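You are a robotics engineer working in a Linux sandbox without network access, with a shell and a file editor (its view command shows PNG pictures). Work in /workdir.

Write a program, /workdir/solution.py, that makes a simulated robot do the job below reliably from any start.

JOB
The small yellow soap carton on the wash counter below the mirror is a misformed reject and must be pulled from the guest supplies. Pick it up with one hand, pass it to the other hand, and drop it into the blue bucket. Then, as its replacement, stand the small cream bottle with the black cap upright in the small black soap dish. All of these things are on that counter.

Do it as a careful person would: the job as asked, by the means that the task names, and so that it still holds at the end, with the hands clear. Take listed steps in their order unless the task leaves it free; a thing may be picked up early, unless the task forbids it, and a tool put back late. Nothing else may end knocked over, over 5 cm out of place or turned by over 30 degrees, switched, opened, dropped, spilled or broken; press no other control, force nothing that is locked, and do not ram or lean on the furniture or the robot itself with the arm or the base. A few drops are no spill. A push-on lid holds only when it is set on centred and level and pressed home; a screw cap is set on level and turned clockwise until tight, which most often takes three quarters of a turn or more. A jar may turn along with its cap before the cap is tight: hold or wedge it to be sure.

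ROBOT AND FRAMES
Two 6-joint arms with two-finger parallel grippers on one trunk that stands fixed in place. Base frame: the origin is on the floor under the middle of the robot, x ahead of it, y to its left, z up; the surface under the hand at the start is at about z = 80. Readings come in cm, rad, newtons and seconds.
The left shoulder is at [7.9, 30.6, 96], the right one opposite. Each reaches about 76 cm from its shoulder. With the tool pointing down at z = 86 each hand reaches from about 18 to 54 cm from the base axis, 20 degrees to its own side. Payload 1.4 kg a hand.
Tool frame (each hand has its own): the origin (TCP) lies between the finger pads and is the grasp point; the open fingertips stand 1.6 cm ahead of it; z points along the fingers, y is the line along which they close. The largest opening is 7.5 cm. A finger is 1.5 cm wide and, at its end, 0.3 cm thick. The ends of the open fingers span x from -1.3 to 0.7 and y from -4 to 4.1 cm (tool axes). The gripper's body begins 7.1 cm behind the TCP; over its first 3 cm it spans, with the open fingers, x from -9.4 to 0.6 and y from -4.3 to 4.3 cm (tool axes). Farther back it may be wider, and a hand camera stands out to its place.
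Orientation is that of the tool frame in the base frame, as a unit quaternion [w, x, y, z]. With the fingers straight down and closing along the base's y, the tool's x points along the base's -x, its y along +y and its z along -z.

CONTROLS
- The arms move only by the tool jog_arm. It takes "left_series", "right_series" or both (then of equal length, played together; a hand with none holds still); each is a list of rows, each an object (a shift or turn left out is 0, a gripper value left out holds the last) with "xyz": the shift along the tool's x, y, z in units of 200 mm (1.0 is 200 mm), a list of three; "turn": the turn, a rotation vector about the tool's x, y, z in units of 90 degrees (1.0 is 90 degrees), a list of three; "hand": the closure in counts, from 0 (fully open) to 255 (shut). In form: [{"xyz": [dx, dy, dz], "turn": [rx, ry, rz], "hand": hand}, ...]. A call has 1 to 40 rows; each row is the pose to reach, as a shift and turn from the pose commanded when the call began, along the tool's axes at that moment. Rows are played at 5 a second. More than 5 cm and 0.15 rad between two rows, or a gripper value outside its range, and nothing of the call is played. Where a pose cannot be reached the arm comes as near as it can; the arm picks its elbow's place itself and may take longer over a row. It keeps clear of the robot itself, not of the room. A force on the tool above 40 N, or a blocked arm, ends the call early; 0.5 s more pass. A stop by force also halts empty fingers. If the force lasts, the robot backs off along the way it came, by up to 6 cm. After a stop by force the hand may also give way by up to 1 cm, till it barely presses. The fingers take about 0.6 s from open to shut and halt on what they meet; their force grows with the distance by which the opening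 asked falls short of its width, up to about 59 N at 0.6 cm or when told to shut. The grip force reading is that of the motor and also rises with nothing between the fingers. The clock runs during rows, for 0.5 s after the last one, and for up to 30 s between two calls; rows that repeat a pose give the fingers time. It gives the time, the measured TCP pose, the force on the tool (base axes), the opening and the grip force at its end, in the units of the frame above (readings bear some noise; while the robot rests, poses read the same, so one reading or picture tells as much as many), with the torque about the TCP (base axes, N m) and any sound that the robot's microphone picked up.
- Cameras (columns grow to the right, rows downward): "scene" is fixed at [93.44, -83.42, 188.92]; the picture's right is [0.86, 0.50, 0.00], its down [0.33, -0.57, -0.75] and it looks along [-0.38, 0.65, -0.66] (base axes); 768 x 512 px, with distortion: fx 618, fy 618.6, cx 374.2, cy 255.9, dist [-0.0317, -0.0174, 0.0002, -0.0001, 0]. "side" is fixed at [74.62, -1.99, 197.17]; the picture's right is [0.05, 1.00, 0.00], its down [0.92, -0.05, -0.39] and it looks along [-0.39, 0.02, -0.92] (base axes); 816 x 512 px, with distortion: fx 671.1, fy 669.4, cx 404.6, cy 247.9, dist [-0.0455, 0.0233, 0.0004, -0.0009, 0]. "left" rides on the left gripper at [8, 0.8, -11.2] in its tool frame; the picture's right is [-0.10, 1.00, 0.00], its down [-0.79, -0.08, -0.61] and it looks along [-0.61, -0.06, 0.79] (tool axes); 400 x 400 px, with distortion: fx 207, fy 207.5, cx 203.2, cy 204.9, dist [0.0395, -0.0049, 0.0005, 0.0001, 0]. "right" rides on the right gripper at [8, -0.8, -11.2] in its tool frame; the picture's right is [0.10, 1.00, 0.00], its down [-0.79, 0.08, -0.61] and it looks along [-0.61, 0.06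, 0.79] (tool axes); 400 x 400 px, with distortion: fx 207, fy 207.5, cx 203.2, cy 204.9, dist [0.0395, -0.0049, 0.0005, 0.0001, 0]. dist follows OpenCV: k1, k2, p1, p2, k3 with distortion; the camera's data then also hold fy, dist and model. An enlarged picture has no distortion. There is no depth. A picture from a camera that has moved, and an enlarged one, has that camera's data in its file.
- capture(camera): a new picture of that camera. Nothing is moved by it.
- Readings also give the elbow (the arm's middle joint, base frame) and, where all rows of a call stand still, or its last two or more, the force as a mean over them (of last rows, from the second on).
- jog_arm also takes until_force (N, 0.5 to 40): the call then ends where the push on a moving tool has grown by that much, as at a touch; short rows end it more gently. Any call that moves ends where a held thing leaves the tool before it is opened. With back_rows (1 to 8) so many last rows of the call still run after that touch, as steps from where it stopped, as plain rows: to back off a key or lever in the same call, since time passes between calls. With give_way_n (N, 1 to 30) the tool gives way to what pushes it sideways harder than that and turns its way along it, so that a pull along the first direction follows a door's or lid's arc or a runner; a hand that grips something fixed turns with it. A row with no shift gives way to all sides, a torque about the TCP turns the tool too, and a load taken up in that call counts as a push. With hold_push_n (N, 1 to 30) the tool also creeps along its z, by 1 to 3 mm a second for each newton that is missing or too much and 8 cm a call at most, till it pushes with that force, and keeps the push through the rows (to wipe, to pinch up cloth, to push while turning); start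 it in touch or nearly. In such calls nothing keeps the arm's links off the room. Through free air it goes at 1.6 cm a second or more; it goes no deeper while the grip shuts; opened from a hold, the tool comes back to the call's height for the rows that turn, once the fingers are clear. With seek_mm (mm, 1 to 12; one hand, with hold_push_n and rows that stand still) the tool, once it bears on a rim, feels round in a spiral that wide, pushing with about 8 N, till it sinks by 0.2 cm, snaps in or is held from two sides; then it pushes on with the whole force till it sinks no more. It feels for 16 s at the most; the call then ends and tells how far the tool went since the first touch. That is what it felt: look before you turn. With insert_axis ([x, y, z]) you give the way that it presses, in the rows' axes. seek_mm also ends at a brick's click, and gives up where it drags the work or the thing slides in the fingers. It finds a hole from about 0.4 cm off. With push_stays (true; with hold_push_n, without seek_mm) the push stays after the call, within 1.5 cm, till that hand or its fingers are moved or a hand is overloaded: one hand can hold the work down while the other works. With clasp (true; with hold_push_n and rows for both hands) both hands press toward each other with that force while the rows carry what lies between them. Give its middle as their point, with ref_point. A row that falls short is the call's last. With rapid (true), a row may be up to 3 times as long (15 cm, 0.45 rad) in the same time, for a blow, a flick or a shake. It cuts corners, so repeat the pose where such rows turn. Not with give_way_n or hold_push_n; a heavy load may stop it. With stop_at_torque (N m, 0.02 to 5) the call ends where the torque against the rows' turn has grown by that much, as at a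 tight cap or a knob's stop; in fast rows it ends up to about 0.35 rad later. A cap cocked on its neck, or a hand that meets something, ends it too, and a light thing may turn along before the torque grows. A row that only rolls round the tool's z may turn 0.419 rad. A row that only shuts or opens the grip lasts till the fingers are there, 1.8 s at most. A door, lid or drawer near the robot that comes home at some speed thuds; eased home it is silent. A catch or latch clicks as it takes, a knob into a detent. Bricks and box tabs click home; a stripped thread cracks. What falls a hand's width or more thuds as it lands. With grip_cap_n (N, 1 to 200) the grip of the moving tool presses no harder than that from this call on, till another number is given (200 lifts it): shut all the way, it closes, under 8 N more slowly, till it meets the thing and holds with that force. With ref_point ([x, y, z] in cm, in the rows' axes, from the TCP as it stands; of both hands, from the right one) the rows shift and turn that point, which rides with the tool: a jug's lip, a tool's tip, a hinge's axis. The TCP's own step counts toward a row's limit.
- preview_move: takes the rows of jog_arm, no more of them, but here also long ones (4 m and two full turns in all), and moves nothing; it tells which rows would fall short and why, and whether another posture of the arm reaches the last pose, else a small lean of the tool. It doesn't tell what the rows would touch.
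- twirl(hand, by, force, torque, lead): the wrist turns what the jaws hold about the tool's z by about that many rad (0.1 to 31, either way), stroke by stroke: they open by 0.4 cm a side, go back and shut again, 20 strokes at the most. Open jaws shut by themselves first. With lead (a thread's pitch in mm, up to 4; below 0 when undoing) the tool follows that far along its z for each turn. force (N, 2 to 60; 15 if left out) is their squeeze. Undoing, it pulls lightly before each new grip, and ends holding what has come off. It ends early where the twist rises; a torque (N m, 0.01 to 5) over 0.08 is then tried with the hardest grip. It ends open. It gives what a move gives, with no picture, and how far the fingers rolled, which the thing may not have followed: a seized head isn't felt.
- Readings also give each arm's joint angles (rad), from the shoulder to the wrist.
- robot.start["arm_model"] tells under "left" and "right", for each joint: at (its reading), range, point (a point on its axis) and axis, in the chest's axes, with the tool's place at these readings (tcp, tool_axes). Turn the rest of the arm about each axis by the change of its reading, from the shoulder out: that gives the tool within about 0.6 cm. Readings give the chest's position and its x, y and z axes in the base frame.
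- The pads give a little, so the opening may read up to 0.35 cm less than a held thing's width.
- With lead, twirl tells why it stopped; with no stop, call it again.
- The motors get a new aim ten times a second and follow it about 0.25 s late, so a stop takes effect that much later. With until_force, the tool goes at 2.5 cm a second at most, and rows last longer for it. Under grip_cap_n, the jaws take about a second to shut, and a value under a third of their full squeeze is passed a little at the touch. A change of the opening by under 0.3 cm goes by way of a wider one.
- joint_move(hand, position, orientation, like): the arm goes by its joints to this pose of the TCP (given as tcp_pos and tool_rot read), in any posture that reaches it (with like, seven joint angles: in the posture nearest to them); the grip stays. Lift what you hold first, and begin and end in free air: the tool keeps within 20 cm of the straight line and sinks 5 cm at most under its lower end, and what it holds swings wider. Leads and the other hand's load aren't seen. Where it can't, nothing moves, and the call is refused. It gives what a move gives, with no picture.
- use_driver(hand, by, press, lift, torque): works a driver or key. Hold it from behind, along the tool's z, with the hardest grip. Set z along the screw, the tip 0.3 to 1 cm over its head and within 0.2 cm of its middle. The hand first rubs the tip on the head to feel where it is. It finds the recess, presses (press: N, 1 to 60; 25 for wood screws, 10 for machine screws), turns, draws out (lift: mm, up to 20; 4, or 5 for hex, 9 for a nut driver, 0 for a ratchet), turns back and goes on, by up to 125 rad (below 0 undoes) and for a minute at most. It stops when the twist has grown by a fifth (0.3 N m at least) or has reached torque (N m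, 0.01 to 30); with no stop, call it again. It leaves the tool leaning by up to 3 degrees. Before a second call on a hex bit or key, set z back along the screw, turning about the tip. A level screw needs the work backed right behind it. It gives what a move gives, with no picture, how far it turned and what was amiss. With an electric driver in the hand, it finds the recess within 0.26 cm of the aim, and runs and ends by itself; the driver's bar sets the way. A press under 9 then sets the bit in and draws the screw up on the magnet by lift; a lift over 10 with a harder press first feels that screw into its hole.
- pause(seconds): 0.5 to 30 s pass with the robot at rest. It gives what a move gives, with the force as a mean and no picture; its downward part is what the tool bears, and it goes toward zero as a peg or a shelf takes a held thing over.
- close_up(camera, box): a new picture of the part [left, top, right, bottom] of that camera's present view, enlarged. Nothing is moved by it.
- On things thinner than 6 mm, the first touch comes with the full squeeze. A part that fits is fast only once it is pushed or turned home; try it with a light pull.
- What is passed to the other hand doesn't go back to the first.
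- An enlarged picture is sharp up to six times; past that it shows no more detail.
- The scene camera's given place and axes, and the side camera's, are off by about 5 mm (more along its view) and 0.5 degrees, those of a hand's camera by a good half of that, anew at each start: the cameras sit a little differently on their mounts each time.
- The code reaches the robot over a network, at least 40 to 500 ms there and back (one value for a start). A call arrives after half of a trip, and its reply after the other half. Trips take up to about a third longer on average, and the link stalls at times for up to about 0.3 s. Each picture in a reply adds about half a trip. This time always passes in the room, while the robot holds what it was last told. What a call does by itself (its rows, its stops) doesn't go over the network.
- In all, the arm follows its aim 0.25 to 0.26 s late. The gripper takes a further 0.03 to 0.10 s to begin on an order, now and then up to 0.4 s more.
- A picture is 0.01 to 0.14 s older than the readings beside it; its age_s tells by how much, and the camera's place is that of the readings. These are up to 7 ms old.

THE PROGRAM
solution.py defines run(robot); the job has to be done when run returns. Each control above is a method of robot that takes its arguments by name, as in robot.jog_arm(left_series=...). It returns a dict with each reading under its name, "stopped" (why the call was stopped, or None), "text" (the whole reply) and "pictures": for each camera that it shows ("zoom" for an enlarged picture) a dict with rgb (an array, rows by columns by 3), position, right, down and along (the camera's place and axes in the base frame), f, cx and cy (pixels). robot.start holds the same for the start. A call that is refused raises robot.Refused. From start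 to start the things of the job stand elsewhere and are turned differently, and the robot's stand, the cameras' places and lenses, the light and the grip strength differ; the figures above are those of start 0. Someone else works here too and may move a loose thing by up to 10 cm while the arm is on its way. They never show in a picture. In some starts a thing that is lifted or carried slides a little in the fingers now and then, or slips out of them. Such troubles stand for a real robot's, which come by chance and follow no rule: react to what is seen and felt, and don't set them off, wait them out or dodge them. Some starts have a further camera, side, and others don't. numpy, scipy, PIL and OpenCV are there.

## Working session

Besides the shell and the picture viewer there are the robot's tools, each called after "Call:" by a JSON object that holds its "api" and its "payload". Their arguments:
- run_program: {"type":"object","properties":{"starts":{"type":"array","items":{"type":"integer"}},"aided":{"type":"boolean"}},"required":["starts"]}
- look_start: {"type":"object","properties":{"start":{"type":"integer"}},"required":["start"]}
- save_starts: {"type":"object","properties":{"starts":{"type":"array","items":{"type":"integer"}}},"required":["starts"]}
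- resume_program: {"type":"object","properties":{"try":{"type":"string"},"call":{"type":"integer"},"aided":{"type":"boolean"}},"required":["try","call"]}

Start 0 reads:
time_s: 0.0
left_tcp_pos: [37.89, 40.61, 88.55]
left_tool_rot: [0.003, 0.006, 1.0, -0.004]
left_wrist_force: [-0.1, -0.2, 0.1]
left_moment: [0.0, -0.02, 0.0]
left_gripper_width: 7.51
left_finger_force: 0.1
left_joint angles: [-0.286, 0.452, 0.0, 1.646, 1.04, 1.562, -0.298]
left_elbow: [18.99, 33.81, 119.7]
right_tcp_pos: [39.67, -30.26, 88.42]
right_tool_rot: [0.0, -0.001, 1.0, -0.004]
right_wrist_force: [-0.2, -0.8, -0.2]
right_moment: [0.0, 0.03, -0.03]
right_gripper_width: 7.51
right_finger_force: 0.0
right_joint angles: [-0.003, 0.468, 0.0, 1.63, 1.045, 1.578, -0.005]
right_elbow: [19.9, -30.1, 119.6]
chest position: [-0.0, 0.01, 96.0]
chest axes: [[1.0, 0.0, 0.0], [0.0, 1.0, 0.0], [0.0, 0.0, 1.0]]
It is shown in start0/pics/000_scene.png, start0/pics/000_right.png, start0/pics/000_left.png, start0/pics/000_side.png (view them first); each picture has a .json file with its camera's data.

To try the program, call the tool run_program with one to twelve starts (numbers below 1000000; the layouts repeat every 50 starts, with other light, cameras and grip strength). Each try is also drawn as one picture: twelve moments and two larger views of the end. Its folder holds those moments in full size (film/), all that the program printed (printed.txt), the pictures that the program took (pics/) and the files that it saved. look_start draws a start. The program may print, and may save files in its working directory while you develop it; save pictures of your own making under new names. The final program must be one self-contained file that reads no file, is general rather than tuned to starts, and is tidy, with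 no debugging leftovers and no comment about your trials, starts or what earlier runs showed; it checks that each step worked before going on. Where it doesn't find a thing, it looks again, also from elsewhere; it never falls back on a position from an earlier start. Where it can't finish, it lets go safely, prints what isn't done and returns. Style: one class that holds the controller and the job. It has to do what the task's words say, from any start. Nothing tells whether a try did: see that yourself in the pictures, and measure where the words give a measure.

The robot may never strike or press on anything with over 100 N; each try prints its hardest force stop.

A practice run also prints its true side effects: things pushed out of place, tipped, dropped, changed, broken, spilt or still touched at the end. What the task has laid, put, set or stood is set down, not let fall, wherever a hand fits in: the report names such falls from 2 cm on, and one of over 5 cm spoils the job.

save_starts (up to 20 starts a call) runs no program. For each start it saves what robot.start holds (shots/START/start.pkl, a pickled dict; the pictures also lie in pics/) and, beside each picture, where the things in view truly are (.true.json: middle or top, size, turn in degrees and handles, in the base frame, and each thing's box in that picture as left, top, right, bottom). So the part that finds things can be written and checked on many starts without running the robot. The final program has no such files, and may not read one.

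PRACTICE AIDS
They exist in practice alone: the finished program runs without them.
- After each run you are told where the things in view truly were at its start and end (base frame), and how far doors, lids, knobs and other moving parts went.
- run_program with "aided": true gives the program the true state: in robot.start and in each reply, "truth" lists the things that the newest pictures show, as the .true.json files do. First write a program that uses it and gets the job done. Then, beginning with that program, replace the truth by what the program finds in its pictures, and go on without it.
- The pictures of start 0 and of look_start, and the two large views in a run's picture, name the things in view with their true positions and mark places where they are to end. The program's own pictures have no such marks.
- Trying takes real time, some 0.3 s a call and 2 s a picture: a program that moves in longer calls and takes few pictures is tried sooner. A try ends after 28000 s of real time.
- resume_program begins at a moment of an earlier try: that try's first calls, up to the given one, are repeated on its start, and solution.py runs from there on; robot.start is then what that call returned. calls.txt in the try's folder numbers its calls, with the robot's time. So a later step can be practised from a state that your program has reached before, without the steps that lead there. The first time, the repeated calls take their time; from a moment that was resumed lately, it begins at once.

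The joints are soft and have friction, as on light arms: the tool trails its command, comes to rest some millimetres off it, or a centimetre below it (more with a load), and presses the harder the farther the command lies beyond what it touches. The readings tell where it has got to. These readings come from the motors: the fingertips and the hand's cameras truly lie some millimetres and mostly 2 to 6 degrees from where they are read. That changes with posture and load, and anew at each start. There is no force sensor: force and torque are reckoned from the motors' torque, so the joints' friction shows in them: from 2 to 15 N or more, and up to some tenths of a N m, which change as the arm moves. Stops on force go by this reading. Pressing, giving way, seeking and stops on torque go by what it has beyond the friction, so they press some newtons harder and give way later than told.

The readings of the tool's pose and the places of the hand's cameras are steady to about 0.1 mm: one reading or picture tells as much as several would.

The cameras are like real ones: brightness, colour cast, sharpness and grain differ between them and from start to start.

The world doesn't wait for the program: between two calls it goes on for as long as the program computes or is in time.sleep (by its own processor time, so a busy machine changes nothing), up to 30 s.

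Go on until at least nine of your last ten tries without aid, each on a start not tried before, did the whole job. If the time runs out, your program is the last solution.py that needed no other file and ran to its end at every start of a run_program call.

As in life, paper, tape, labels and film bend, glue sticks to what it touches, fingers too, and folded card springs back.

```bash
cd /workdir; ls -laR . | head -50; cat start0/pics/*.json; nproc; free -g; python3 -c "import cv2, scipy, numpy, sys; print(cv2.__version__, scipy.__version__, numpy.__version__, sys.version)"; pip list 2>/dev/null
```

```text
.:
total 16
drwxr-xr-x  4 agent agent 4096 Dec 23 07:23 .
drwxr-xr-x 22 root  root  4096 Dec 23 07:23 ..
drwxr-xr-x  2 agent agent 4096 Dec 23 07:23 pics
drwxr-xr-x  3 agent agent 4096 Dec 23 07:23 start0

./pics:
total 8
drwxr-xr-x 2 agent agent 4096 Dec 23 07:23 .
drwxr-xr-x 4 agent agent 4096 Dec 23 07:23 ..

./start0:
total 12
drwxr-xr-x 3 agent agent 4096 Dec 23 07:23 .
drwxr-xr-x 4 agent agent 4096 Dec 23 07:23 ..
drwxr-xr-x 2 agent agent 4096 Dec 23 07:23 pics

./start0/pics:
total 1508
drwxr-xr-x 2 agent agent   4096 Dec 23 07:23 .
drwxr-xr-x 3 agent agent   4096 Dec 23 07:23 ..
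-rw-r--r-- 1 agent agent    273 Jan  1  1970 000_left.json
-rw-r--r-- 1 agent agent 196627 Jan  1  1970 000_left.png
-rw-r--r-- 1 agent agent    274 Jan  1  1970 000_right.json
-rw-r--r-- 1 agent agent 227452 Jan  1  1970 000_right.png
-rw-r--r-- 1 agent agent    274 Jan  1  1970 000_scene.json
-rw-r--r-- 1 agent agent 567624 Jan  1  1970 000_scene.png
-rw-r--r-- 1 agent agent    274 Jan  1  1970 000_side.json
-rw-r--r-- 1 agent agent 516419 Jan  1  1970 000_side.png
{"position": [29.8, 41.61, 99.74], "right": [0.1098, 0.9939, -0.005], "down": [0.7834, -0.0835, 0.6158], "along": [0.6116, -0.0716, -0.7879], "f": 207.0, "cx": 203.2, "cy": 204.9, "fy": 207.5, "dist": [0.0395, -0.0049, 0.0005, 0.0001, 0], "model": "radial", "age_s": 0.026}{"position": [31.77, -31.1, 99.57], "right": [-0.0983, 0.9951, -0.0046], "down": [0.7874, 0.0805, 0.6113], "along": [0.6087, 0.0565, -0.7914], "f": 207.0, "cx": 203.2, "cy": 204.9, "fy": 207.5, "dist": [0.0395, -0.0049, 0.0005, 0.0001, 0], "model": "radial", "age_s": 0.021}{"position": [93.44, -83.42, 188.92], "right": [0.8643, 0.503, 0.0], "down": [0.3329, -0.5721, -0.7496], "along": [-0.377, 0.6479, -0.6619], "f": 618.0, "cx": 374.2, "cy": 255.9, "fy": 618.6, "dist": [-0.0317, -0.0174, 0.0002, -0.0001, 0], "model": "radial", "age_s": 0.065}{"position": [74.62, -1.99, 197.17], "right": [0.0549, 0.9985, 0.0], "down": [0.9201, -0.0506, -0.3885], "along": [-0.3879, 0.0213, -0.9215], "f": 671.1, "cx": 404.6, "cy": 247.9, "fy": 669.4, "dist": [-0.0455, 0.0233, 0.0004, -0.0009, 0], "model": "radial", "age_s": 0.053}2
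               total        used        free      shared  buff/cache   available
Mem:               3           0           3           0           0           3
Swap:              0           0           0
4.12.0 1.16.1 2.3.5 3.13.15 (main, Aug  5 2026, 12:25:43) [GCC 15.3.0]
```

View /workdir/start0/pics/000_scene.png

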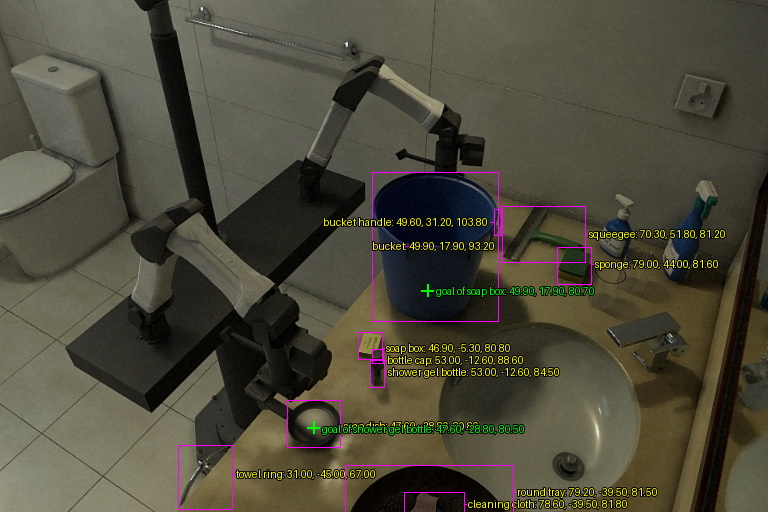

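View /workdir/start0/pics/000_side.png

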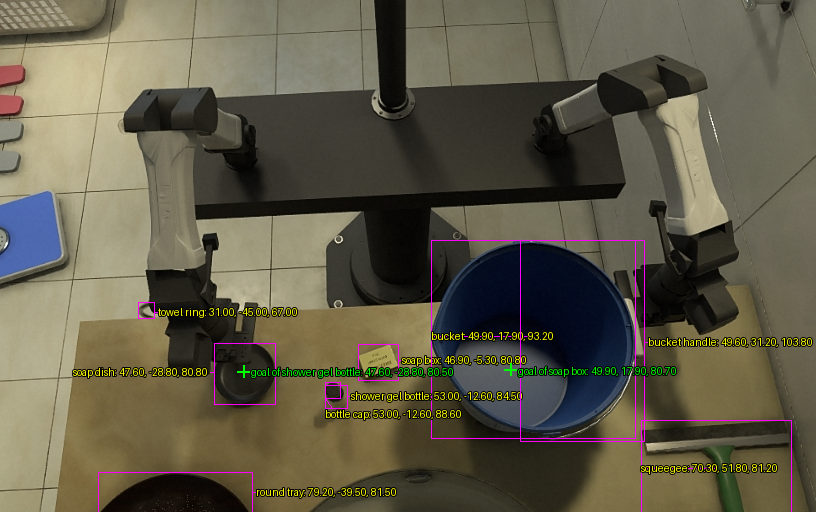

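View /workdir/start0/pics/000_left.png

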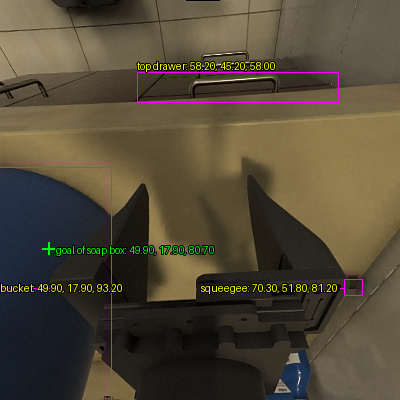

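View /workdir/start0/pics/000_right.png

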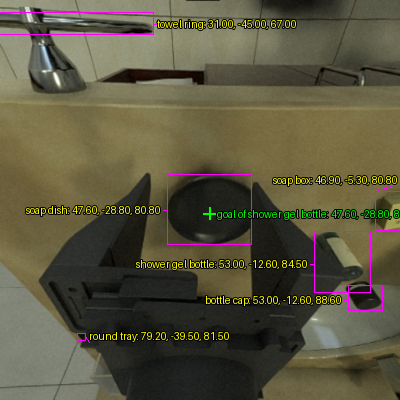

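Call:
{"api": "save_starts", "payload": {"starts": [0,1,2,3,4,5,6,7,8,9,10,11,12,13,14,15,16,17,18,19]}}

```text
shots/0: start.pkl, pics/000_scene.true.json, pics/000_right.true.json, pics/000_left.true.json, pics/000_side.true.json
shots/1: start.pkl, pics/000_scene.true.json, pics/000_right.true.json, pics/000_left.true.json, pics/000_side.true.json
shots/2: start.pkl, pics/000_scene.true.json, pics/000_right.true.json, pics/000_left.true.json, pics/000_side.true.json
shots/3: start.pkl, pics/000_scene.true.json, pics/000_right.true.json, pics/000_left.true.json, pics/000_side.true.json
shots/4: start.pkl, pics/000_scene.true.json, pics/000_right.true.json, pics/000_left.true.json, pics/000_side.true.json
shots/5: start.pkl, pics/000_scene.true.json, pics/000_right.true.json, pics/000_left.true.json, pics/000_side.true.json
shots/6: start.pkl, pics/000_scene.true.json, pics/000_right.true.json, pics/000_left.true.json, pics/000_side.true.json
shots/7: start.pkl, pics/000_scene.true.json, pics/000_right.true.json, pics/000_left.true.json, pics/000_side.true.json
shots/8: start.pkl, pics/000_scene.true.json, pics/000_right.true.json, pics/000_left.true.json, pics/000_side.true.json
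shots/9: start.pkl, pics/000_scene.true.json, pics/000_right.true.json, pics/000_left.true.json, pics/000_side.true.json
shots/10: start.pkl, pics/000_scene.true.json, pics/000_right.true.json, pics/000_left.true.json, pics/000_side.true.json
shots/11: start.pkl, pics/000_scene.true.json, pics/000_right.true.json, pics/000_left.true.json, pics/000_side.true.json
shots/12: start.pkl, pics/000_scene.true.json, pics/000_right.true.json, pics/000_left.true.json, pics/000_side.true.json
shots/13: start.pkl, pics/000_scene.true.json, pics/000_right.true.json, pics/000_left.true.json, pics/000_side.true.json
shots/14: start.pkl, pics/000_scene.true.json, pics/000_right.true.json, pics/000_left.true.json, pics/000_side.true.json
shots/15: start.pkl, pics/000_scene.true.json, pics/000_right.true.json, pics/000_left.true.json, pics/000_side.true.json
shots/16: start.pkl, pics/000_scene.true.json, pics/000_right.true.json, pics/000_left.true.json, pics/000_side.true.json
shots/17: start.pkl, pics/000_scene.true.json, pics/000_right.true.json, pics/000_left.true.json, pics/000_side.true.json
shots/18: start.pkl, pics/000_scene.true.json, pics/000_right.true.json, pics/000_left.true.json, pics/000_side.true.json
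shots/19: start.pkl, pics/000_scene.true.json, pics/000_right.true.json, pics/000_left.true.json, pics/000_side.true.json
```

```bash
cd /workdir; ls shots shots/0 shots/0/pics shots/1/pics; cat shots/0/pics/000_scene.true.json; echo; python3 -c "
import pickle
s=pickle.load(open('shots/0/start.pkl','rb'))
for k,v in s.items():
    if k=='pictures':
        for c,p in v.items(): print(c,{a:(b if a!='rgb' else b.shape) for a,b in p.items()})
    else: print(k,':',v)
"
```

```text
shots:
0
1
10
11
12
13
14
15
16
17
18
19
2
3
4
5
6
7
8
9

shots/0:
pics
start.pkl

shots/0/pics:
000_left.json
000_left.png
000_left.true.json
000_right.json
000_right.png
000_right.true.json
000_scene.json
000_scene.png
000_scene.true.json
000_side.json
000_side.png
000_side.true.json

shots/1/pics:
000_left.json
000_left.png
000_left.true.json
000_right.json
000_right.png
000_right.true.json
000_scene.json
000_scene.png
000_scene.true.json
000_side.json
000_side.png
000_side.true.json
{"time_s": 0.0, "things": [{"name": "soap box", "centre": [46.9, -5.3, 80.8], "size": [6.0, 4.2, 1.7], "yaw": -72.0, "tilt": 0, "foot_top_z": [80.0, 81.7], "box": [358, 332, 382, 359]}, {"name": "bucket", "centre": [49.9, 17.9, 93.2], "size": [28.0, 27.6, 26.5], "yaw": -179.0, "tilt": 0, "foot_top_z": [80.0, 106.5], "box": [372, 172, 498, 321]}, {"name": "shower gel bottle", "centre": [53.0, -12.6, 84.5], "size": [3.1, 3.1, 9.0], "yaw": -174.0, "tilt": 0, "foot_top_z": [80.0, 89.0], "box": [370, 360, 384, 387]}, {"name": "soap dish", "top": [47.6, -28.8, 80.5], "size": [6.8, 6.8], "yaw": 114.0}, {"name": "soap dish", "centre": [47.6, -28.8, 80.8], "size": [10.8, 10.5, 1.6], "yaw": 114.0, "tilt": 0, "foot_top_z": [80.0, 81.6], "box": [287, 400, 340, 447]}, {"name": "bucket handle", "centre": [49.6, 31.2, 103.8],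 "handles": [[49.6, 32.5, 103.7]], "moves": "turns", "axis": [-1.0, -0.02, 0.0], "pivot": [49.9, 17.9, 104.5], "now": 93.0, "shut_open": [93.0, -93.0], "box": [494, 209, 501, 235]}, {"name": "bottle cap", "centre": [53.0, -12.6, 88.6], "size": [2.4, 2.4, 1.5], "yaw": -174.0, "tilt": 0, "foot_top_z": [87.8, 89.3], "box": [372, 349, 383, 363]}, {"name": "towel ring", "centre": [31.0, -45.0, 67.0], "handles": [[31.0, -45.0, 59.5]], "moves": "turns", "axis": [0.0, 1.0, 0.0], "pivot": [31.0, -45.0, 74.5], "now": 0.0, "shut_open": [0.0, 100.0], "box": [178, 445, 232, 509]}, {"name": "squeegee", "centre": [70.3, 51.8, 81.2], "size": [25.0, 18.0, 2.5], "yaw": 90.0, "tilt": 0, "foot_top_z": [80.0, 82.5], "handles": [[73.6, 51.8, 81.2]], "box": [502, 206, 585, 262]}, {"name": "top drawer", "centre": [58.2, 45.2, 58.0], "handles": [[36.1, 45.1, 60.2]], "moves": "slides", "axis": [-1.0, 0.0, 0.0], "now": 0.0, "shut_open": [0.0, 38.0]}, {"name": "cleaning cloth", "centre": [78.6, -39.5, 81.8], "corners": [[85.0, -42.1, 82.1], [82.8, -33.2, 80.9], [73.5, -31.3, 80.7], [74.7, -49.1, 81.4]], "top_z": 83.5, "own_corners": [[77.1, -31.4, 80.7], [78.5, -43.7, 81.4], [78.6, -38.8, 83.1], [78.0, -34.6, 80.9]], "lies_open": 0.35, "box": [404, 492, 464, 527]}, {"name": "round tray", "centre": [79.2, -39.5, 81.5], "size": [30.2, 30.2, 3.0], "yaw": -90.0, "tilt": 0, "foot_top_z": [80.0, 83.0], "box": [345, 465, 513, 527]}, {"name": "sponge", "centre": [79.0, 44.0, 81.6], "corners": [[82.3, 39.7, 80.3], [81.7, 48.7, 80.3], [75.7, 48.3, 80.3], [76.3, 39.3, 81.7]], "top_z": 83.2, "box": [557, 247, 591, 284]}]}
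stopped : None
text : time_s: 0.0
left_tcp_pos: [37.89, 40.61, 88.55]
left_tool_rot: [0.003, 0.006, 1.0, -0.004]
left_wrist_force: [-0.1, -0.2, 0.1]
left_moment: [0.0, -0.02, 0.0]
left_gripper_width: 7.51
left_finger_force: 0.1
left_joint angles: [-0.286, 0.452, 0.0, 1.646, 1.04, 1.562, -0.298]
left_elbow: [18.99, 33.81, 119.7]
right_tcp_pos: [39.67, -30.26, 88.42]
right_tool_rot: [0.0, -0.001, 1.0, -0.004]
right_wrist_force: [-0.2, -0.8, -0.2]
right_moment: [0.0, 0.03, -0.03]
right_gripper_width: 7.51
right_finger_force: 0.0
right_joint angles: [-0.003, 0.468, 0.0, 1.63, 1.045, 1.578, -0.005]
right_elbow: [19.9, -30.1, 119.6]
chest position: [-0.0, 0.01, 96.0]
chest axes: [[1.0, 0.0, 0.0], [0.0, 1.0, 0.0], [0.0, 0.0, 1.0]]
time_s : 0.0
left_tcp_pos : [37.89, 40.61, 88.55]
left_tool_rot : [0.003, 0.006, 1.0, -0.004]
left_wrist_force : [-0.1, -0.2, 0.1]
left_moment : [0.0, -0.02, 0.0]
left_gripper_width : 7.51
left_finger_force : 0.1
left_joint angles : [-0.286, 0.452, 0.0, 1.646, 1.04, 1.562, -0.298]
left_elbow : [18.99, 33.81, 119.7]
right_tcp_pos : [39.67, -30.26, 88.42]
right_tool_rot : [0.0, -0.001, 1.0, -0.004]
right_wrist_force : [-0.2, -0.8, -0.2]
right_moment : [0.0, 0.03, -0.03]
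right_gripper_width : 7.51
right_finger_force : 0.0
right_joint angles : [-0.003, 0.468, 0.0, 1.63, 1.045, 1.578, -0.005]
right_elbow : [19.9, -30.1, 119.6]
chest position : [-0.0, 0.01, 96.0]
chest axes : [[1.0, 0.0, 0.0], [0.0, 1.0, 0.0], [0.0, 0.0, 1.0]]
scene {'position': array([ 93.44, -83.42, 188.92]), 'right': array([0.8643, 0.503 , 0.    ]), 'down': array([ 0.3329, -0.5721, -0.7496]), 'along': array([-0.377 ,  0.6479, -0.6619]), 'f': 618.0, 'cx': 374.2, 'cy': 255.9, 'fy': 618.6, 'dist': array([-0.0317, -0.0174,  0.0002, -0.0001,  0.    ]), 'model': 'radial', 'age_s': 0.065, 'rgb': (512, 768, 3)}
right {'position': array([ 31.77, -31.1 ,  99.57]), 'right': array([-0.0983,  0.9951, -0.0046]), 'down': array([0.7874, 0.0805, 0.6113]), 'along': array([ 0.6087,  0.0565, -0.7914]), 'f': 207.0, 'cx': 203.2, 'cy': 204.9, 'fy': 207.5, 'dist': array([ 0.0395, -0.0049,  0.0005,  0.0001,  0.    ]), 'model': 'radial', 'age_s': 0.021, 'rgb': (400, 400, 3)}
left {'position': array([29.8 , 41.61, 99.74]), 'right': array([ 0.1098,  0.9939, -0.005 ]), 'down': array([ 0.7834, -0.0835,  0.6158]), 'along': array([ 0.6116, -0.0716, -0.7879]), 'f': 207.0, 'cx': 203.2, 'cy': 204.9, 'fy': 207.5, 'dist': array([ 0.0395, -0.0049,  0.0005,  0.0001,  0.    ]), 'model': 'radial', 'age_s': 0.026, 'rgb': (400, 400, 3)}
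side {'position': array([ 74.62,  -1.99, 197.17]), 'right': array([0.0549, 0.9985, 0.    ]), 'down': array([ 0.9201, -0.0506, -0.3885]), 'along': array([-0.3879,  0.0213, -0.9215]), 'f': 671.1, 'cx': 404.6, 'cy': 247.9, 'fy': 669.4, 'dist': array([-0.0455,  0.0233,  0.0004, -0.0009,  0.    ]), 'model': 'radial', 'age_s': 0.053, 'rgb': (512, 816, 3)}
arm_model : {'left': {'at': [-0.28711, 0.45256, 0.0, 1.64567, 1.04091, 1.56242, -0.29932], 'range': [[-2.58309, 3.01942], [-1.53589, 2.05949], [0.0, 0.0], [0.03491, 3.05433], [-1.53589, 1.53589], [0.03491, 3.10669], [-2.05949, 2.05949]], 'point': [[6.0, 30.0, -4.09], [7.92, 30.56, 0.0], [7.92, 30.56, 0.0], [18.99, 33.83, 23.74], [42.19, 40.68, 16.6], [45.99, 41.81, 9.21], [42.22, 40.66, 5.67]], 'axis': [[0.0, 0.0, -1.0], [-0.2831, 0.9591, 0.0], [0.0, 0.0, 0.0], [-0.2831, 0.9591, 0.0], [-0.2831, 0.9591, 0.0], [0.9591, 0.2831, 0.0024], [-0.0047, 0.0074, 1.0]], 'slides': [False, False, False, False, False, False, False], 'tcp': [37.88, 40.62, -7.45], 'tool_axes': [[-0.9999, 0.0123, -0.0048], [0.0123, 0.9999, -0.0073], [0.0047, -0.0074, -1.0]]}, 'right': {'at': [-0.00401, 0.4674, 0.0, 1.62944, 1.04493, 1.57725, -0.00506], 'range': [[-2.58309, 3.01942], [-1.53589, 2.05949], [0.0, 0.0], [0.03491, 3.05433], [-1.53589, 1.53589], [0.03491, 3.10669], [-2.05949, 2.05949]], 'point': [[6.0, -30.0, -4.09], [8.0, -30.01, 0.0], [8.0, -30.01, 0.0], [19.89, -30.05, 23.57], [44.1, -30.15, 16.46], [48.04, -30.17, 9.06], [44.09, -30.18, 5.53]], 'axis': [[0.0, 0.0, 1.0], [0.004, 1.0, 0.0], [0.0, 0.0, 0.0], [0.004, 1.0, 0.0], [0.004, 1.0, 0.0], [-1.0, 0.004, 0.0], [0.0, -0.0065, -1.0]], 'slides': [False, False, False, False, False, False, False], 'tcp': [39.69, -30.27, -7.57], 'tool_axes': [[-1.0, -0.001, 0.0], [-0.001, 1.0, -0.0065], [0.0, -0.0065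, -1.0]]}}
```

```bash
cd /workdir; cat > summ.py <<'E'
import pickle, json, sys, glob, os
import numpy as np
for s in sorted(int(x) for x in os.listdir('shots')):
    st=pickle.load(open(f'shots/{s}/start.pkl','rb'))
    T={}
    for f in glob.glob(f'shots/{s}/pics/*.true.json'):
        for t in json.load(open(f))['things']:
            if 'centre' in t: T[t['name']]=t
    print(s, list(st['pictures']), 'L',st['left_tcp_pos'],'R',st['right_tcp_pos'], 'cam', st['pictures']['scene']['position'])
    for n in ['soap box','bucket','shower gel bottle','bottle cap','soap dish','bucket handle']:
        t=T.get(n)
        if t: print('    ',n,t['centre'],t.get('size'),t.get('yaw'),t.get('now',''),t.get('foot_top_z',''))
    print('    others',[(n,t['centre']) for n,t in T.items() if n not in ['soap box','bucket','shower gel bottle','bottle cap','soap dish','bucket handle','top drawer','towel ring']])
E
python3 summ.py
```

```text
0 ['scene', 'right', 'left', 'side'] L [37.89, 40.61, 88.55] R [39.67, -30.26, 88.42] cam [ 93.44 -83.42 188.92]
     soap box [46.9, -5.3, 80.8] [6.0, 4.2, 1.7] -72.0  [80.0, 81.7]
     bucket [49.9, 17.9, 93.2] [28.0, 27.6, 26.5] -179.0  [80.0, 106.5]
     shower gel bottle [53.0, -12.6, 84.5] [3.1, 3.1, 9.0] -174.0  [80.0, 89.0]
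     bottle cap [53.0, -12.6, 88.6] [2.4, 2.4, 1.5] -174.0  [87.8, 89.3]
     soap dish [47.6, -28.8, 80.8] [10.8, 10.5, 1.6] 114.0  [80.0, 81.6]
     bucket handle [49.6, 31.2, 103.8] None None 93.0 
    others [('squeegee', [70.3, 51.8, 81.2]), ('cleaning cloth', [78.6, -39.5, 81.8]), ('round tray', [79.2, -39.5, 81.5]), ('sponge', [79.0, 44.0, 81.6])]
1 ['scene', 'right', 'left', 'side'] L [37.86, 40.84, 88.59] R [39.82, -29.92, 88.44] cam [ 91.64 -59.18 165.49]
     soap box [54.5, -4.5, 80.8] [6.0, 4.2, 1.7] -57.0  [80.0, 81.7]
     bucket [52.3, 17.4, 93.2] [28.0, 27.6, 26.5] 175.0  [80.0, 106.5]
     shower gel bottle [65.1, -9.9, 84.5] [3.1, 3.1, 9.0] -145.0  [80.0, 89.0]
     bottle cap [65.1, -9.9, 88.6] [2.4, 2.4, 1.5] -145.0  [87.8, 89.3]
     soap dish [47.2, -33.3, 80.8] [10.8, 10.5, 1.6] -132.0  [80.0, 81.6]
     bucket handle [53.5, 30.6, 103.8] None None 93.0 
    others [('squeegee', [75.3, 46.8, 81.2])]
2 ['scene', 'right', 'left', 'side'] L [37.47, 40.73, 88.92] R [39.94, -30.29, 88.43] cam [ 62.27 -78.83 155.94]
     soap box [49.0, 2.3, 80.8] [6.0, 4.2, 1.7] -174.0  [80.0, 81.7]
     bucket [56.9, 21.8, 93.2] [28.0, 27.6, 26.5] 97.0  [80.0, 106.5]
     shower gel bottle [58.5, -0.4, 84.5] [3.1, 3.1, 9.0] 68.0  [80.0, 89.0]
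     bottle cap [58.5, -0.4, 88.6] [2.4, 2.4, 1.5] 68.0  [87.8, 89.3]
     soap dish [61.4, -30.5, 80.8] [10.8, 10.5, 1.6] -3.0  [80.0, 81.6]
     bucket handle [70.1, 23.3, 103.8] None None 93.0 
    others [('squeegee', [75.3, 56.8, 81.2]), ('cleaning cloth', [83.6, -34.5, 81.8])]
3 ['scene', 'right', 'left', 'side'] L [30.22, 30.24, 89.17] R [39.78, -29.95, 88.41] cam [ 82.33 -95.88 191.49]
     soap box [54.3, -8.9, 80.8] [6.0, 4.2, 1.7] 91.0  [80.0, 81.7]
     bucket [60.6, 20.2, 93.2] [28.0, 27.6, 26.5] 84.0  [80.0, 106.5]
     shower gel bottle [64.1, -0.6, 84.5] [3.1, 3.1, 9.0] -107.0  [80.0, 89.0]
     bottle cap [64.1, -0.6, 88.6] [2.4, 2.4, 1.5] -107.0  [87.8, 89.3]
     soap dish [57.2, -34.2, 80.8] [10.8, 10.5, 1.6] -59.0  [80.0, 81.6]
    others []
4 ['scene', 'right', 'left', 'side'] L [30.35, 29.79, 88.63] R [39.71, -30.23, 88.43] cam [106.24 -69.13 200.88]
     soap box [43.8, -12.1, 80.8] [6.0, 4.2, 1.7] -143.0  [80.0, 81.7]
     bucket [58.0, 16.3, 93.2] [28.0, 27.6, 26.5] 178.0  [80.0, 106.5]
     shower gel bottle [60.9, -10.3, 84.5] [3.1, 3.1, 9.0] 27.0  [80.0, 89.0]
     bottle cap [60.9, -10.3, 88.6] [2.4, 2.4, 1.5] 27.0  [87.8, 89.3]
     soap dish [56.8, -33.6, 80.8] [10.8, 10.5, 1.6] -75.0  [80.0, 81.6]
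     bucket handle [58.4, 29.6, 103.8] None None 93.0 
    others []
5 ['scene', 'right', 'left', 'side'] L [37.81, 40.85, 88.56] R [39.9, -30.15, 88.41] cam [ 68.37 -62.14 163.28]
     soap box [54.4, -4.4, 80.8] [6.0, 4.2, 1.7] 51.0  [80.0, 81.7]
     bucket [54.5, 24.1, 93.2] [28.0, 27.6, 26.5] -17.0  [80.0, 106.5]
     shower gel bottle [50.0, 2.4, 84.5] [3.1, 3.1, 9.0] -76.0  [80.0, 89.0]
     bottle cap [50.0, 2.4, 88.6] [2.4, 2.4, 1.5] -76.0  [87.8, 89.3]
     soap dish [58.8, -19.3, 80.8] [10.8, 10.5, 1.6] 78.0  [80.0, 81.6]
     bucket handle [50.7, 11.4, 103.8] None None 93.0 
    others [('squeegee', [75.3, 56.8, 81.2]), ('cleaning cloth', [83.6, -34.5, 81.8])]
6 ['scene', 'right', 'left', 'side'] L [37.75, 40.98, 87.89] R [39.78, -29.82, 88.41] cam [ 29.94 -60.67 183.84]
     soap box [50.9, -1.5, 80.8] [6.0, 4.2, 1.7] 40.0  [80.0, 81.7]
     bucket [51.1, 22.1, 93.2] [28.0, 27.6, 26.5] 90.0  [80.0, 106.5]
     shower gel bottle [61.1, 2.5, 84.5] [3.1, 3.1, 9.0] 17.0  [80.0, 89.0]
     bottle cap [61.1, 2.5, 88.6] [2.4, 2.4, 1.5] 17.0  [87.8, 89.3]
     soap dish [56.9, -35.0, 80.8] [10.8, 10.5, 1.6] -123.0  [80.0, 81.6]
     bucket handle [64.4, 22.1, 103.8] None None 93.0 
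    others [('squeegee', [75.3, 51.8, 81.2])]
7 ['scene', 'right', 'left', 'side'] L [38.04, 40.81, 88.44] R [39.79, -29.88, 88.33] cam [ 16.02  52.67 183.49]
     soap box [43.1, 1.7, 80.8] [6.0, 4.2, 1.7] -106.0  [80.0, 81.7]
     bucket [53.6, 21.7, 93.2] [28.0, 27.6, 26.5] -87.0  [80.0, 106.5]
     shower gel bottle [61.3, -8.6, 84.5] [3.1, 3.1, 9.0] -23.0  [80.0, 89.0]
     bottle cap [61.3, -8.6, 88.6] [2.4, 2.4, 1.5] -23.0  [87.8, 89.3]
     soap dish [48.0, -26.2, 80.8] [10.8, 10.5, 1.6] -108.0  [80.0, 81.6]
     bucket handle [40.3, 21.1, 103.8] None None 93.0 
    others [('squeegee', [70.3, 56.8, 81.2]), ('cleaning cloth', [78.6, -34.5, 81.8]), ('round tray', [79.2, -34.5, 81.5]), ('sponge', [79.0, 49.0, 81.6])]
8 ['scene', 'right', 'left', 'side'] L [30.57, 30.14, 88.52] R [39.75, -30.04, 88.44] cam [103.6  -87.34 171.91]
     soap box [52.2, -7.7, 80.8] [6.0, 4.2, 1.7] -153.0  [80.0, 81.7]
     bucket [60.6, 20.2, 93.2] [28.0, 27.6, 26.5] 99.0  [80.0, 106.5]
     shower gel bottle [64.8, -4.3, 84.5] [3.1, 3.1, 9.0] 106.0  [80.0, 89.0]
     bottle cap [64.8, -4.3, 88.6] [2.4, 2.4, 1.5] 106.0  [87.8, 89.3]
     soap dish [46.3, -23.0, 80.8] [10.8, 10.5, 1.6] 132.0  [80.0, 81.6]
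    others []
9 ['scene', 'right', 'left', 'side'] L [30.94, 30.01, 88.54] R [39.44, -29.8, 88.41] cam [ 80.43 -71.94 161.07]
     soap box [50.1, -19.2, 80.8] [6.0, 4.2, 1.7] 92.0  [80.0, 81.7]
     bucket [64.0, 20.1, 93.2] [28.0, 27.6, 26.5] 177.0  [80.0, 106.5]
     shower gel bottle [71.7, -5.7, 84.5] [3.1, 3.1, 9.0] -108.0  [80.0, 89.0]
     bottle cap [71.7, -5.7, 88.6] [2.4, 2.4, 1.5] -108.0  [87.8, 89.3]
     soap dish [57.4, -31.8, 80.8] [10.8, 10.5, 1.6] -121.0  [80.0, 81.6]
     bucket handle [64.7, 33.4, 103.8] None None 93.0 
    others []
10 ['scene', 'right', 'left', 'side'] L [39.47, 30.3, 88.92] R [39.75, -30.07, 88.41] cam [107.07 -62.51 155.43]
     soap box [49.7, -23.2, 80.8] [6.0, 4.2, 1.7] -88.0  [80.0, 81.7]
     bucket [60.0, 12.9, 93.2] [28.0, 27.6, 26.5] -1.0  [80.0, 106.5]
     shower gel bottle [68.9, -7.6, 84.5] [3.1, 3.1, 9.0] 77.0  [80.0, 89.0]
     bottle cap [68.9, -7.6, 88.6] [2.4, 2.4, 1.5] 77.0  [87.8, 89.3]
     soap dish [64.0, -35.3, 80.8] [10.8, 10.5, 1.6] 178.0  [80.0, 81.6]
     bucket handle [59.8, -0.4, 103.8] None None 93.0 
    others [('squeegee', [80.3, 46.8, 81.2])]
11 ['scene', 'right', 'left', 'side'] L [30.65, 29.88, 88.49] R [39.77, -30.04, 88.45] cam [ 86.09 -49.61 169.66]
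     soap box [50.3, -12.9, 80.8] [6.0, 4.2, 1.7] 159.0  [80.0, 81.7]
     bucket [55.4, 13.2, 93.2] [28.0, 27.6, 26.5] 107.0  [80.0, 106.5]
     shower gel bottle [63.8, -7.7, 84.5] [3.1, 3.1, 9.0] 177.0  [80.0, 89.0]
     bottle cap [63.8, -7.7, 88.6] [2.4, 2.4, 1.5] 177.0  [87.8, 89.3]
     soap dish [62.4, -18.2, 80.8] [10.8, 10.5, 1.6] -156.0  [80.0, 81.6]
     bucket handle [68.1, 17.1, 103.8] None None 93.0 
    others []
12 ['scene', 'right', 'left', 'side'] L [30.71, 29.81, 88.52] R [39.92, -30.09, 88.46] cam [ 35.61 -69.12 178.06]
     soap box [38.7, -24.7, 80.8] [6.0, 4.2, 1.7] 132.0  [80.0, 81.7]
     bucket [48.4, 11.6, 93.2] [28.0, 27.6, 26.5] -98.0  [80.0, 106.5]
     shower gel bottle [56.2, -11.9, 84.5] [3.1, 3.1, 9.0] -72.0  [80.0, 89.0]
     bottle cap [56.2, -11.9, 88.6] [2.4, 2.4, 1.5] -72.0  [87.8, 89.3]
     soap dish [45.4, -38.4, 80.8] [10.8, 10.5, 1.6] 70.0  [80.0, 81.6]
     bucket handle [35.3, 13.4, 103.8] None None 93.0 
    others [('squeegee', [70.3, 46.8, 81.2]), ('cleaning cloth', [78.6, -44.5, 81.8]), ('round tray', [79.2, -44.5, 81.5])]
13 ['scene', 'right', 'left', 'side'] L [37.73, 40.86, 88.85] R [39.71, -29.71, 88.42] cam [ 98.3   -2.21 184.75]
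     soap box [43.2, -6.0, 80.8] [6.0, 4.2, 1.7] -168.0  [80.0, 81.7]
     bucket [51.0, 17.2, 93.2] [28.0, 27.6, 26.5] -166.0  [80.0, 106.5]
     shower gel bottle [51.2, -10.5, 84.5] [3.1, 3.1, 9.0] -83.0  [80.0, 89.0]
     bottle cap [51.2, -10.5, 88.6] [2.4, 2.4, 1.5] -83.0  [87.8, 89.3]
     soap dish [45.4, -29.4, 80.8] [10.8, 10.5, 1.6] 45.0  [80.0, 81.6]
     bucket handle [47.9, 30.1, 103.8] None None 93.0 
    others [('squeegee', [70.3, 51.8, 81.2]), ('cleaning cloth', [78.6, -39.5, 81.8]), ('round tray', [79.2, -39.5, 81.5]), ('sponge', [79.0, 44.0, 81.6])]
14 ['scene', 'right', 'left', 'side'] L [30.91, 29.95, 88.58] R [39.72, -30.27, 88.45] cam [ 36.61  50.47 183.56]
     soap box [44.9, -14.8, 80.8] [6.0, 4.2, 1.7] -96.0  [80.0, 81.7]
     bucket [55.6, 16.5, 93.2] [28.0, 27.6, 26.5] 86.0  [80.0, 106.5]
     shower gel bottle [58.8, -13.2, 84.5] [3.1, 3.1, 9.0] -15.0  [80.0, 89.0]
     bottle cap [58.8, -13.2, 88.6] [2.4, 2.4, 1.5] -15.0  [87.8, 89.3]
     soap dish [54.2, -29.1, 80.8] [10.8, 10.5, 1.6] 87.0  [80.0, 81.6]
     bucket handle [68.8, 15.6, 103.8] None None 93.0 
    others []
15 ['scene', 'right', 'left', 'side'] L [30.58, 29.93, 88.4] R [39.66, -29.81, 88.39] cam [ 93.94 -49.38 167.17]
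     soap box [46.2, -21.8, 80.8] [6.0, 4.2, 1.7] 4.0  [80.0, 81.7]
     bucket [58.4, 12.8, 93.2] [28.0, 27.6, 26.5] -89.0  [80.0, 106.5]
     shower gel bottle [66.4, -5.9, 84.5] [3.1, 3.1, 9.0] 140.0  [80.0, 89.0]
     bottle cap [66.4, -5.9, 88.6] [2.4, 2.4, 1.5] 140.0  [87.8, 89.3]
     soap dish [64.3, -19.8, 80.8] [10.8, 10.5, 1.6] 34.0  [80.0, 81.6]
     bucket handle [45.1, 12.7, 103.8] None None 93.0 
    others []
16 ['scene', 'right', 'left', 'side'] L [23.82, 46.06, 103.38] R [39.81, -29.84, 88.42] cam [ 94.79 -30.53 172.44]
     soap box [49.9, 1.5, 80.8] [6.0, 4.2, 1.7] 0.0  [80.0, 81.7]
     bucket [51.4, 26.2, 93.2] [28.0, 27.6, 26.5] -102.0  [80.0, 106.5]
     shower gel bottle [62.2, -4.5, 84.5] [3.1, 3.1, 9.0] 144.0  [80.0, 89.0]
     bottle cap [62.2, -4.5, 88.6] [2.4, 2.4, 1.5] 144.0  [87.8, 89.3]
     soap dish [45.1, -20.9, 80.8] [10.8, 10.5, 1.6] 168.0  [80.0, 81.6]
     bucket handle [38.4, 28.8, 103.8] None None 93.0 
    others [('round tray', [79.2, -34.5, 81.5])]
17 ['scene', 'right', 'left', 'side'] L [37.84, 40.79, 88.54] R [39.66, -29.75, 88.43] cam [ 80.78 -38.58 179.03]
     soap box [58.3, 3.5, 80.8] [6.0, 4.2, 1.7] 60.0  [80.0, 81.7]
     bucket [57.3, 24.5, 93.2] [28.0, 27.6, 26.5] 170.0  [80.0, 106.5]
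     shower gel bottle [62.6, -10.0, 84.5] [3.1, 3.1, 9.0] 52.0  [80.0, 89.0]
     bottle cap [62.6, -10.0, 88.6] [2.4, 2.4, 1.5] 52.0  [87.8, 89.3]
     soap dish [50.9, -21.4, 80.8] [10.8, 10.5, 1.6] -84.0  [80.0, 81.6]
     bucket handle [59.6, 37.6, 103.8] None None 93.0 
    others [('squeegee', [75.3, 56.8, 81.2]), ('cleaning cloth', [83.6, -34.5, 81.8])]
18 ['scene', 'right', 'left', 'side'] L [30.84, 29.97, 88.58] R [39.76, -30.09, 88.46] cam [ 94.7  -58.21 155.68]
     soap box [52.7, -0.4, 80.8] [6.0, 4.2, 1.7] 115.0  [80.0, 81.7]
     bucket [58.1, 19.4, 93.2] [28.0, 27.6, 26.5] 2.0  [80.0, 106.5]
     shower gel bottle [60.5, -2.5, 84.5] [3.1, 3.1, 9.0] 3.0  [80.0, 89.0]
     bottle cap [60.5, -2.5, 88.6] [2.4, 2.4, 1.5] 3.0  [87.8, 89.3]
     soap dish [58.8, -21.7, 80.8] [10.8, 10.5, 1.6] -149.0  [80.0, 81.6]
     bucket handle [58.5, 6.1, 103.8] None None 93.0 
    others []
19 ['scene', 'right', 'left', 'side'] L [30.04, 24.4, 88.48] R [39.79, -29.72, 88.41] cam [ 98.47  18.06 180.32]
     soap box [63.1, -8.2, 80.8] [6.0, 4.2, 1.7] 125.0  [80.0, 81.7]
     bucket [59.8, 28.6, 93.2] [28.0, 27.6, 26.5] 0.0  [80.0, 106.5]
     shower gel bottle [63.7, 6.7, 84.5] [3.1, 3.1, 9.0] 176.0  [80.0, 89.0]
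     bottle cap [63.7, 6.7, 88.6] [2.4, 2.4, 1.5] 176.0  [87.8, 89.3]
     soap dish [45.6, -21.0, 80.8] [10.8, 10.5, 1.6] -8.0  [80.0, 81.6]
     bucket handle [59.7, 15.3, 103.8] None None 93.0 
    others [('cleaning cloth', [83.6, -34.5, 81.8])]
```

```bash
cd /workdir; mkdir -p v; cat > mont.py <<'E'
import sys, cv2, numpy as np
def mont(files,cols,out,scale=1.0,labels=None):
    ims=[cv2.imread(f) if isinstance(f,str) else f for f in files]
    ims=[i if i is not None else np.zeros((10,10,3),np.uint8) for i in ims]
    ims=[cv2.resize(i,None,fx=scale,fy=scale,interpolation=cv2.INTER_AREA if scale<1 else cv2.INTER_CUBIC) for i in ims]
    h=max(i.shape[0] for i in ims); w=max(i.shape[1] for i in ims)
    rows=(len(ims)+cols-1)//cols
    M=np.zeros((rows*h,cols*w,3),np.uint8)
    for k,i in enumerate(ims):
        r,c=divmod(k,cols); M[r*h:r*h+i.shape[0],c*w:c*w+i.shape[1]]=i
        if labels: cv2.putText(M,str(labels[k]),(c*w+4,r*h+16),0,0.5,(0,255,255),1)
    cv2.imwrite(out,M)
E
python3 -c "
from mont import *
mont([f'shots/{s}/pics/000_scene.png' for s in range(0,6)],2,'v/m1.png',1.0,list(range(6)))
mont([f'shots/{s}/pics/000_scene.png' for s in range(6,18)],3,'v/m2.png',0.7,list(range(6,18)))
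"
```

```text
(no output)
```

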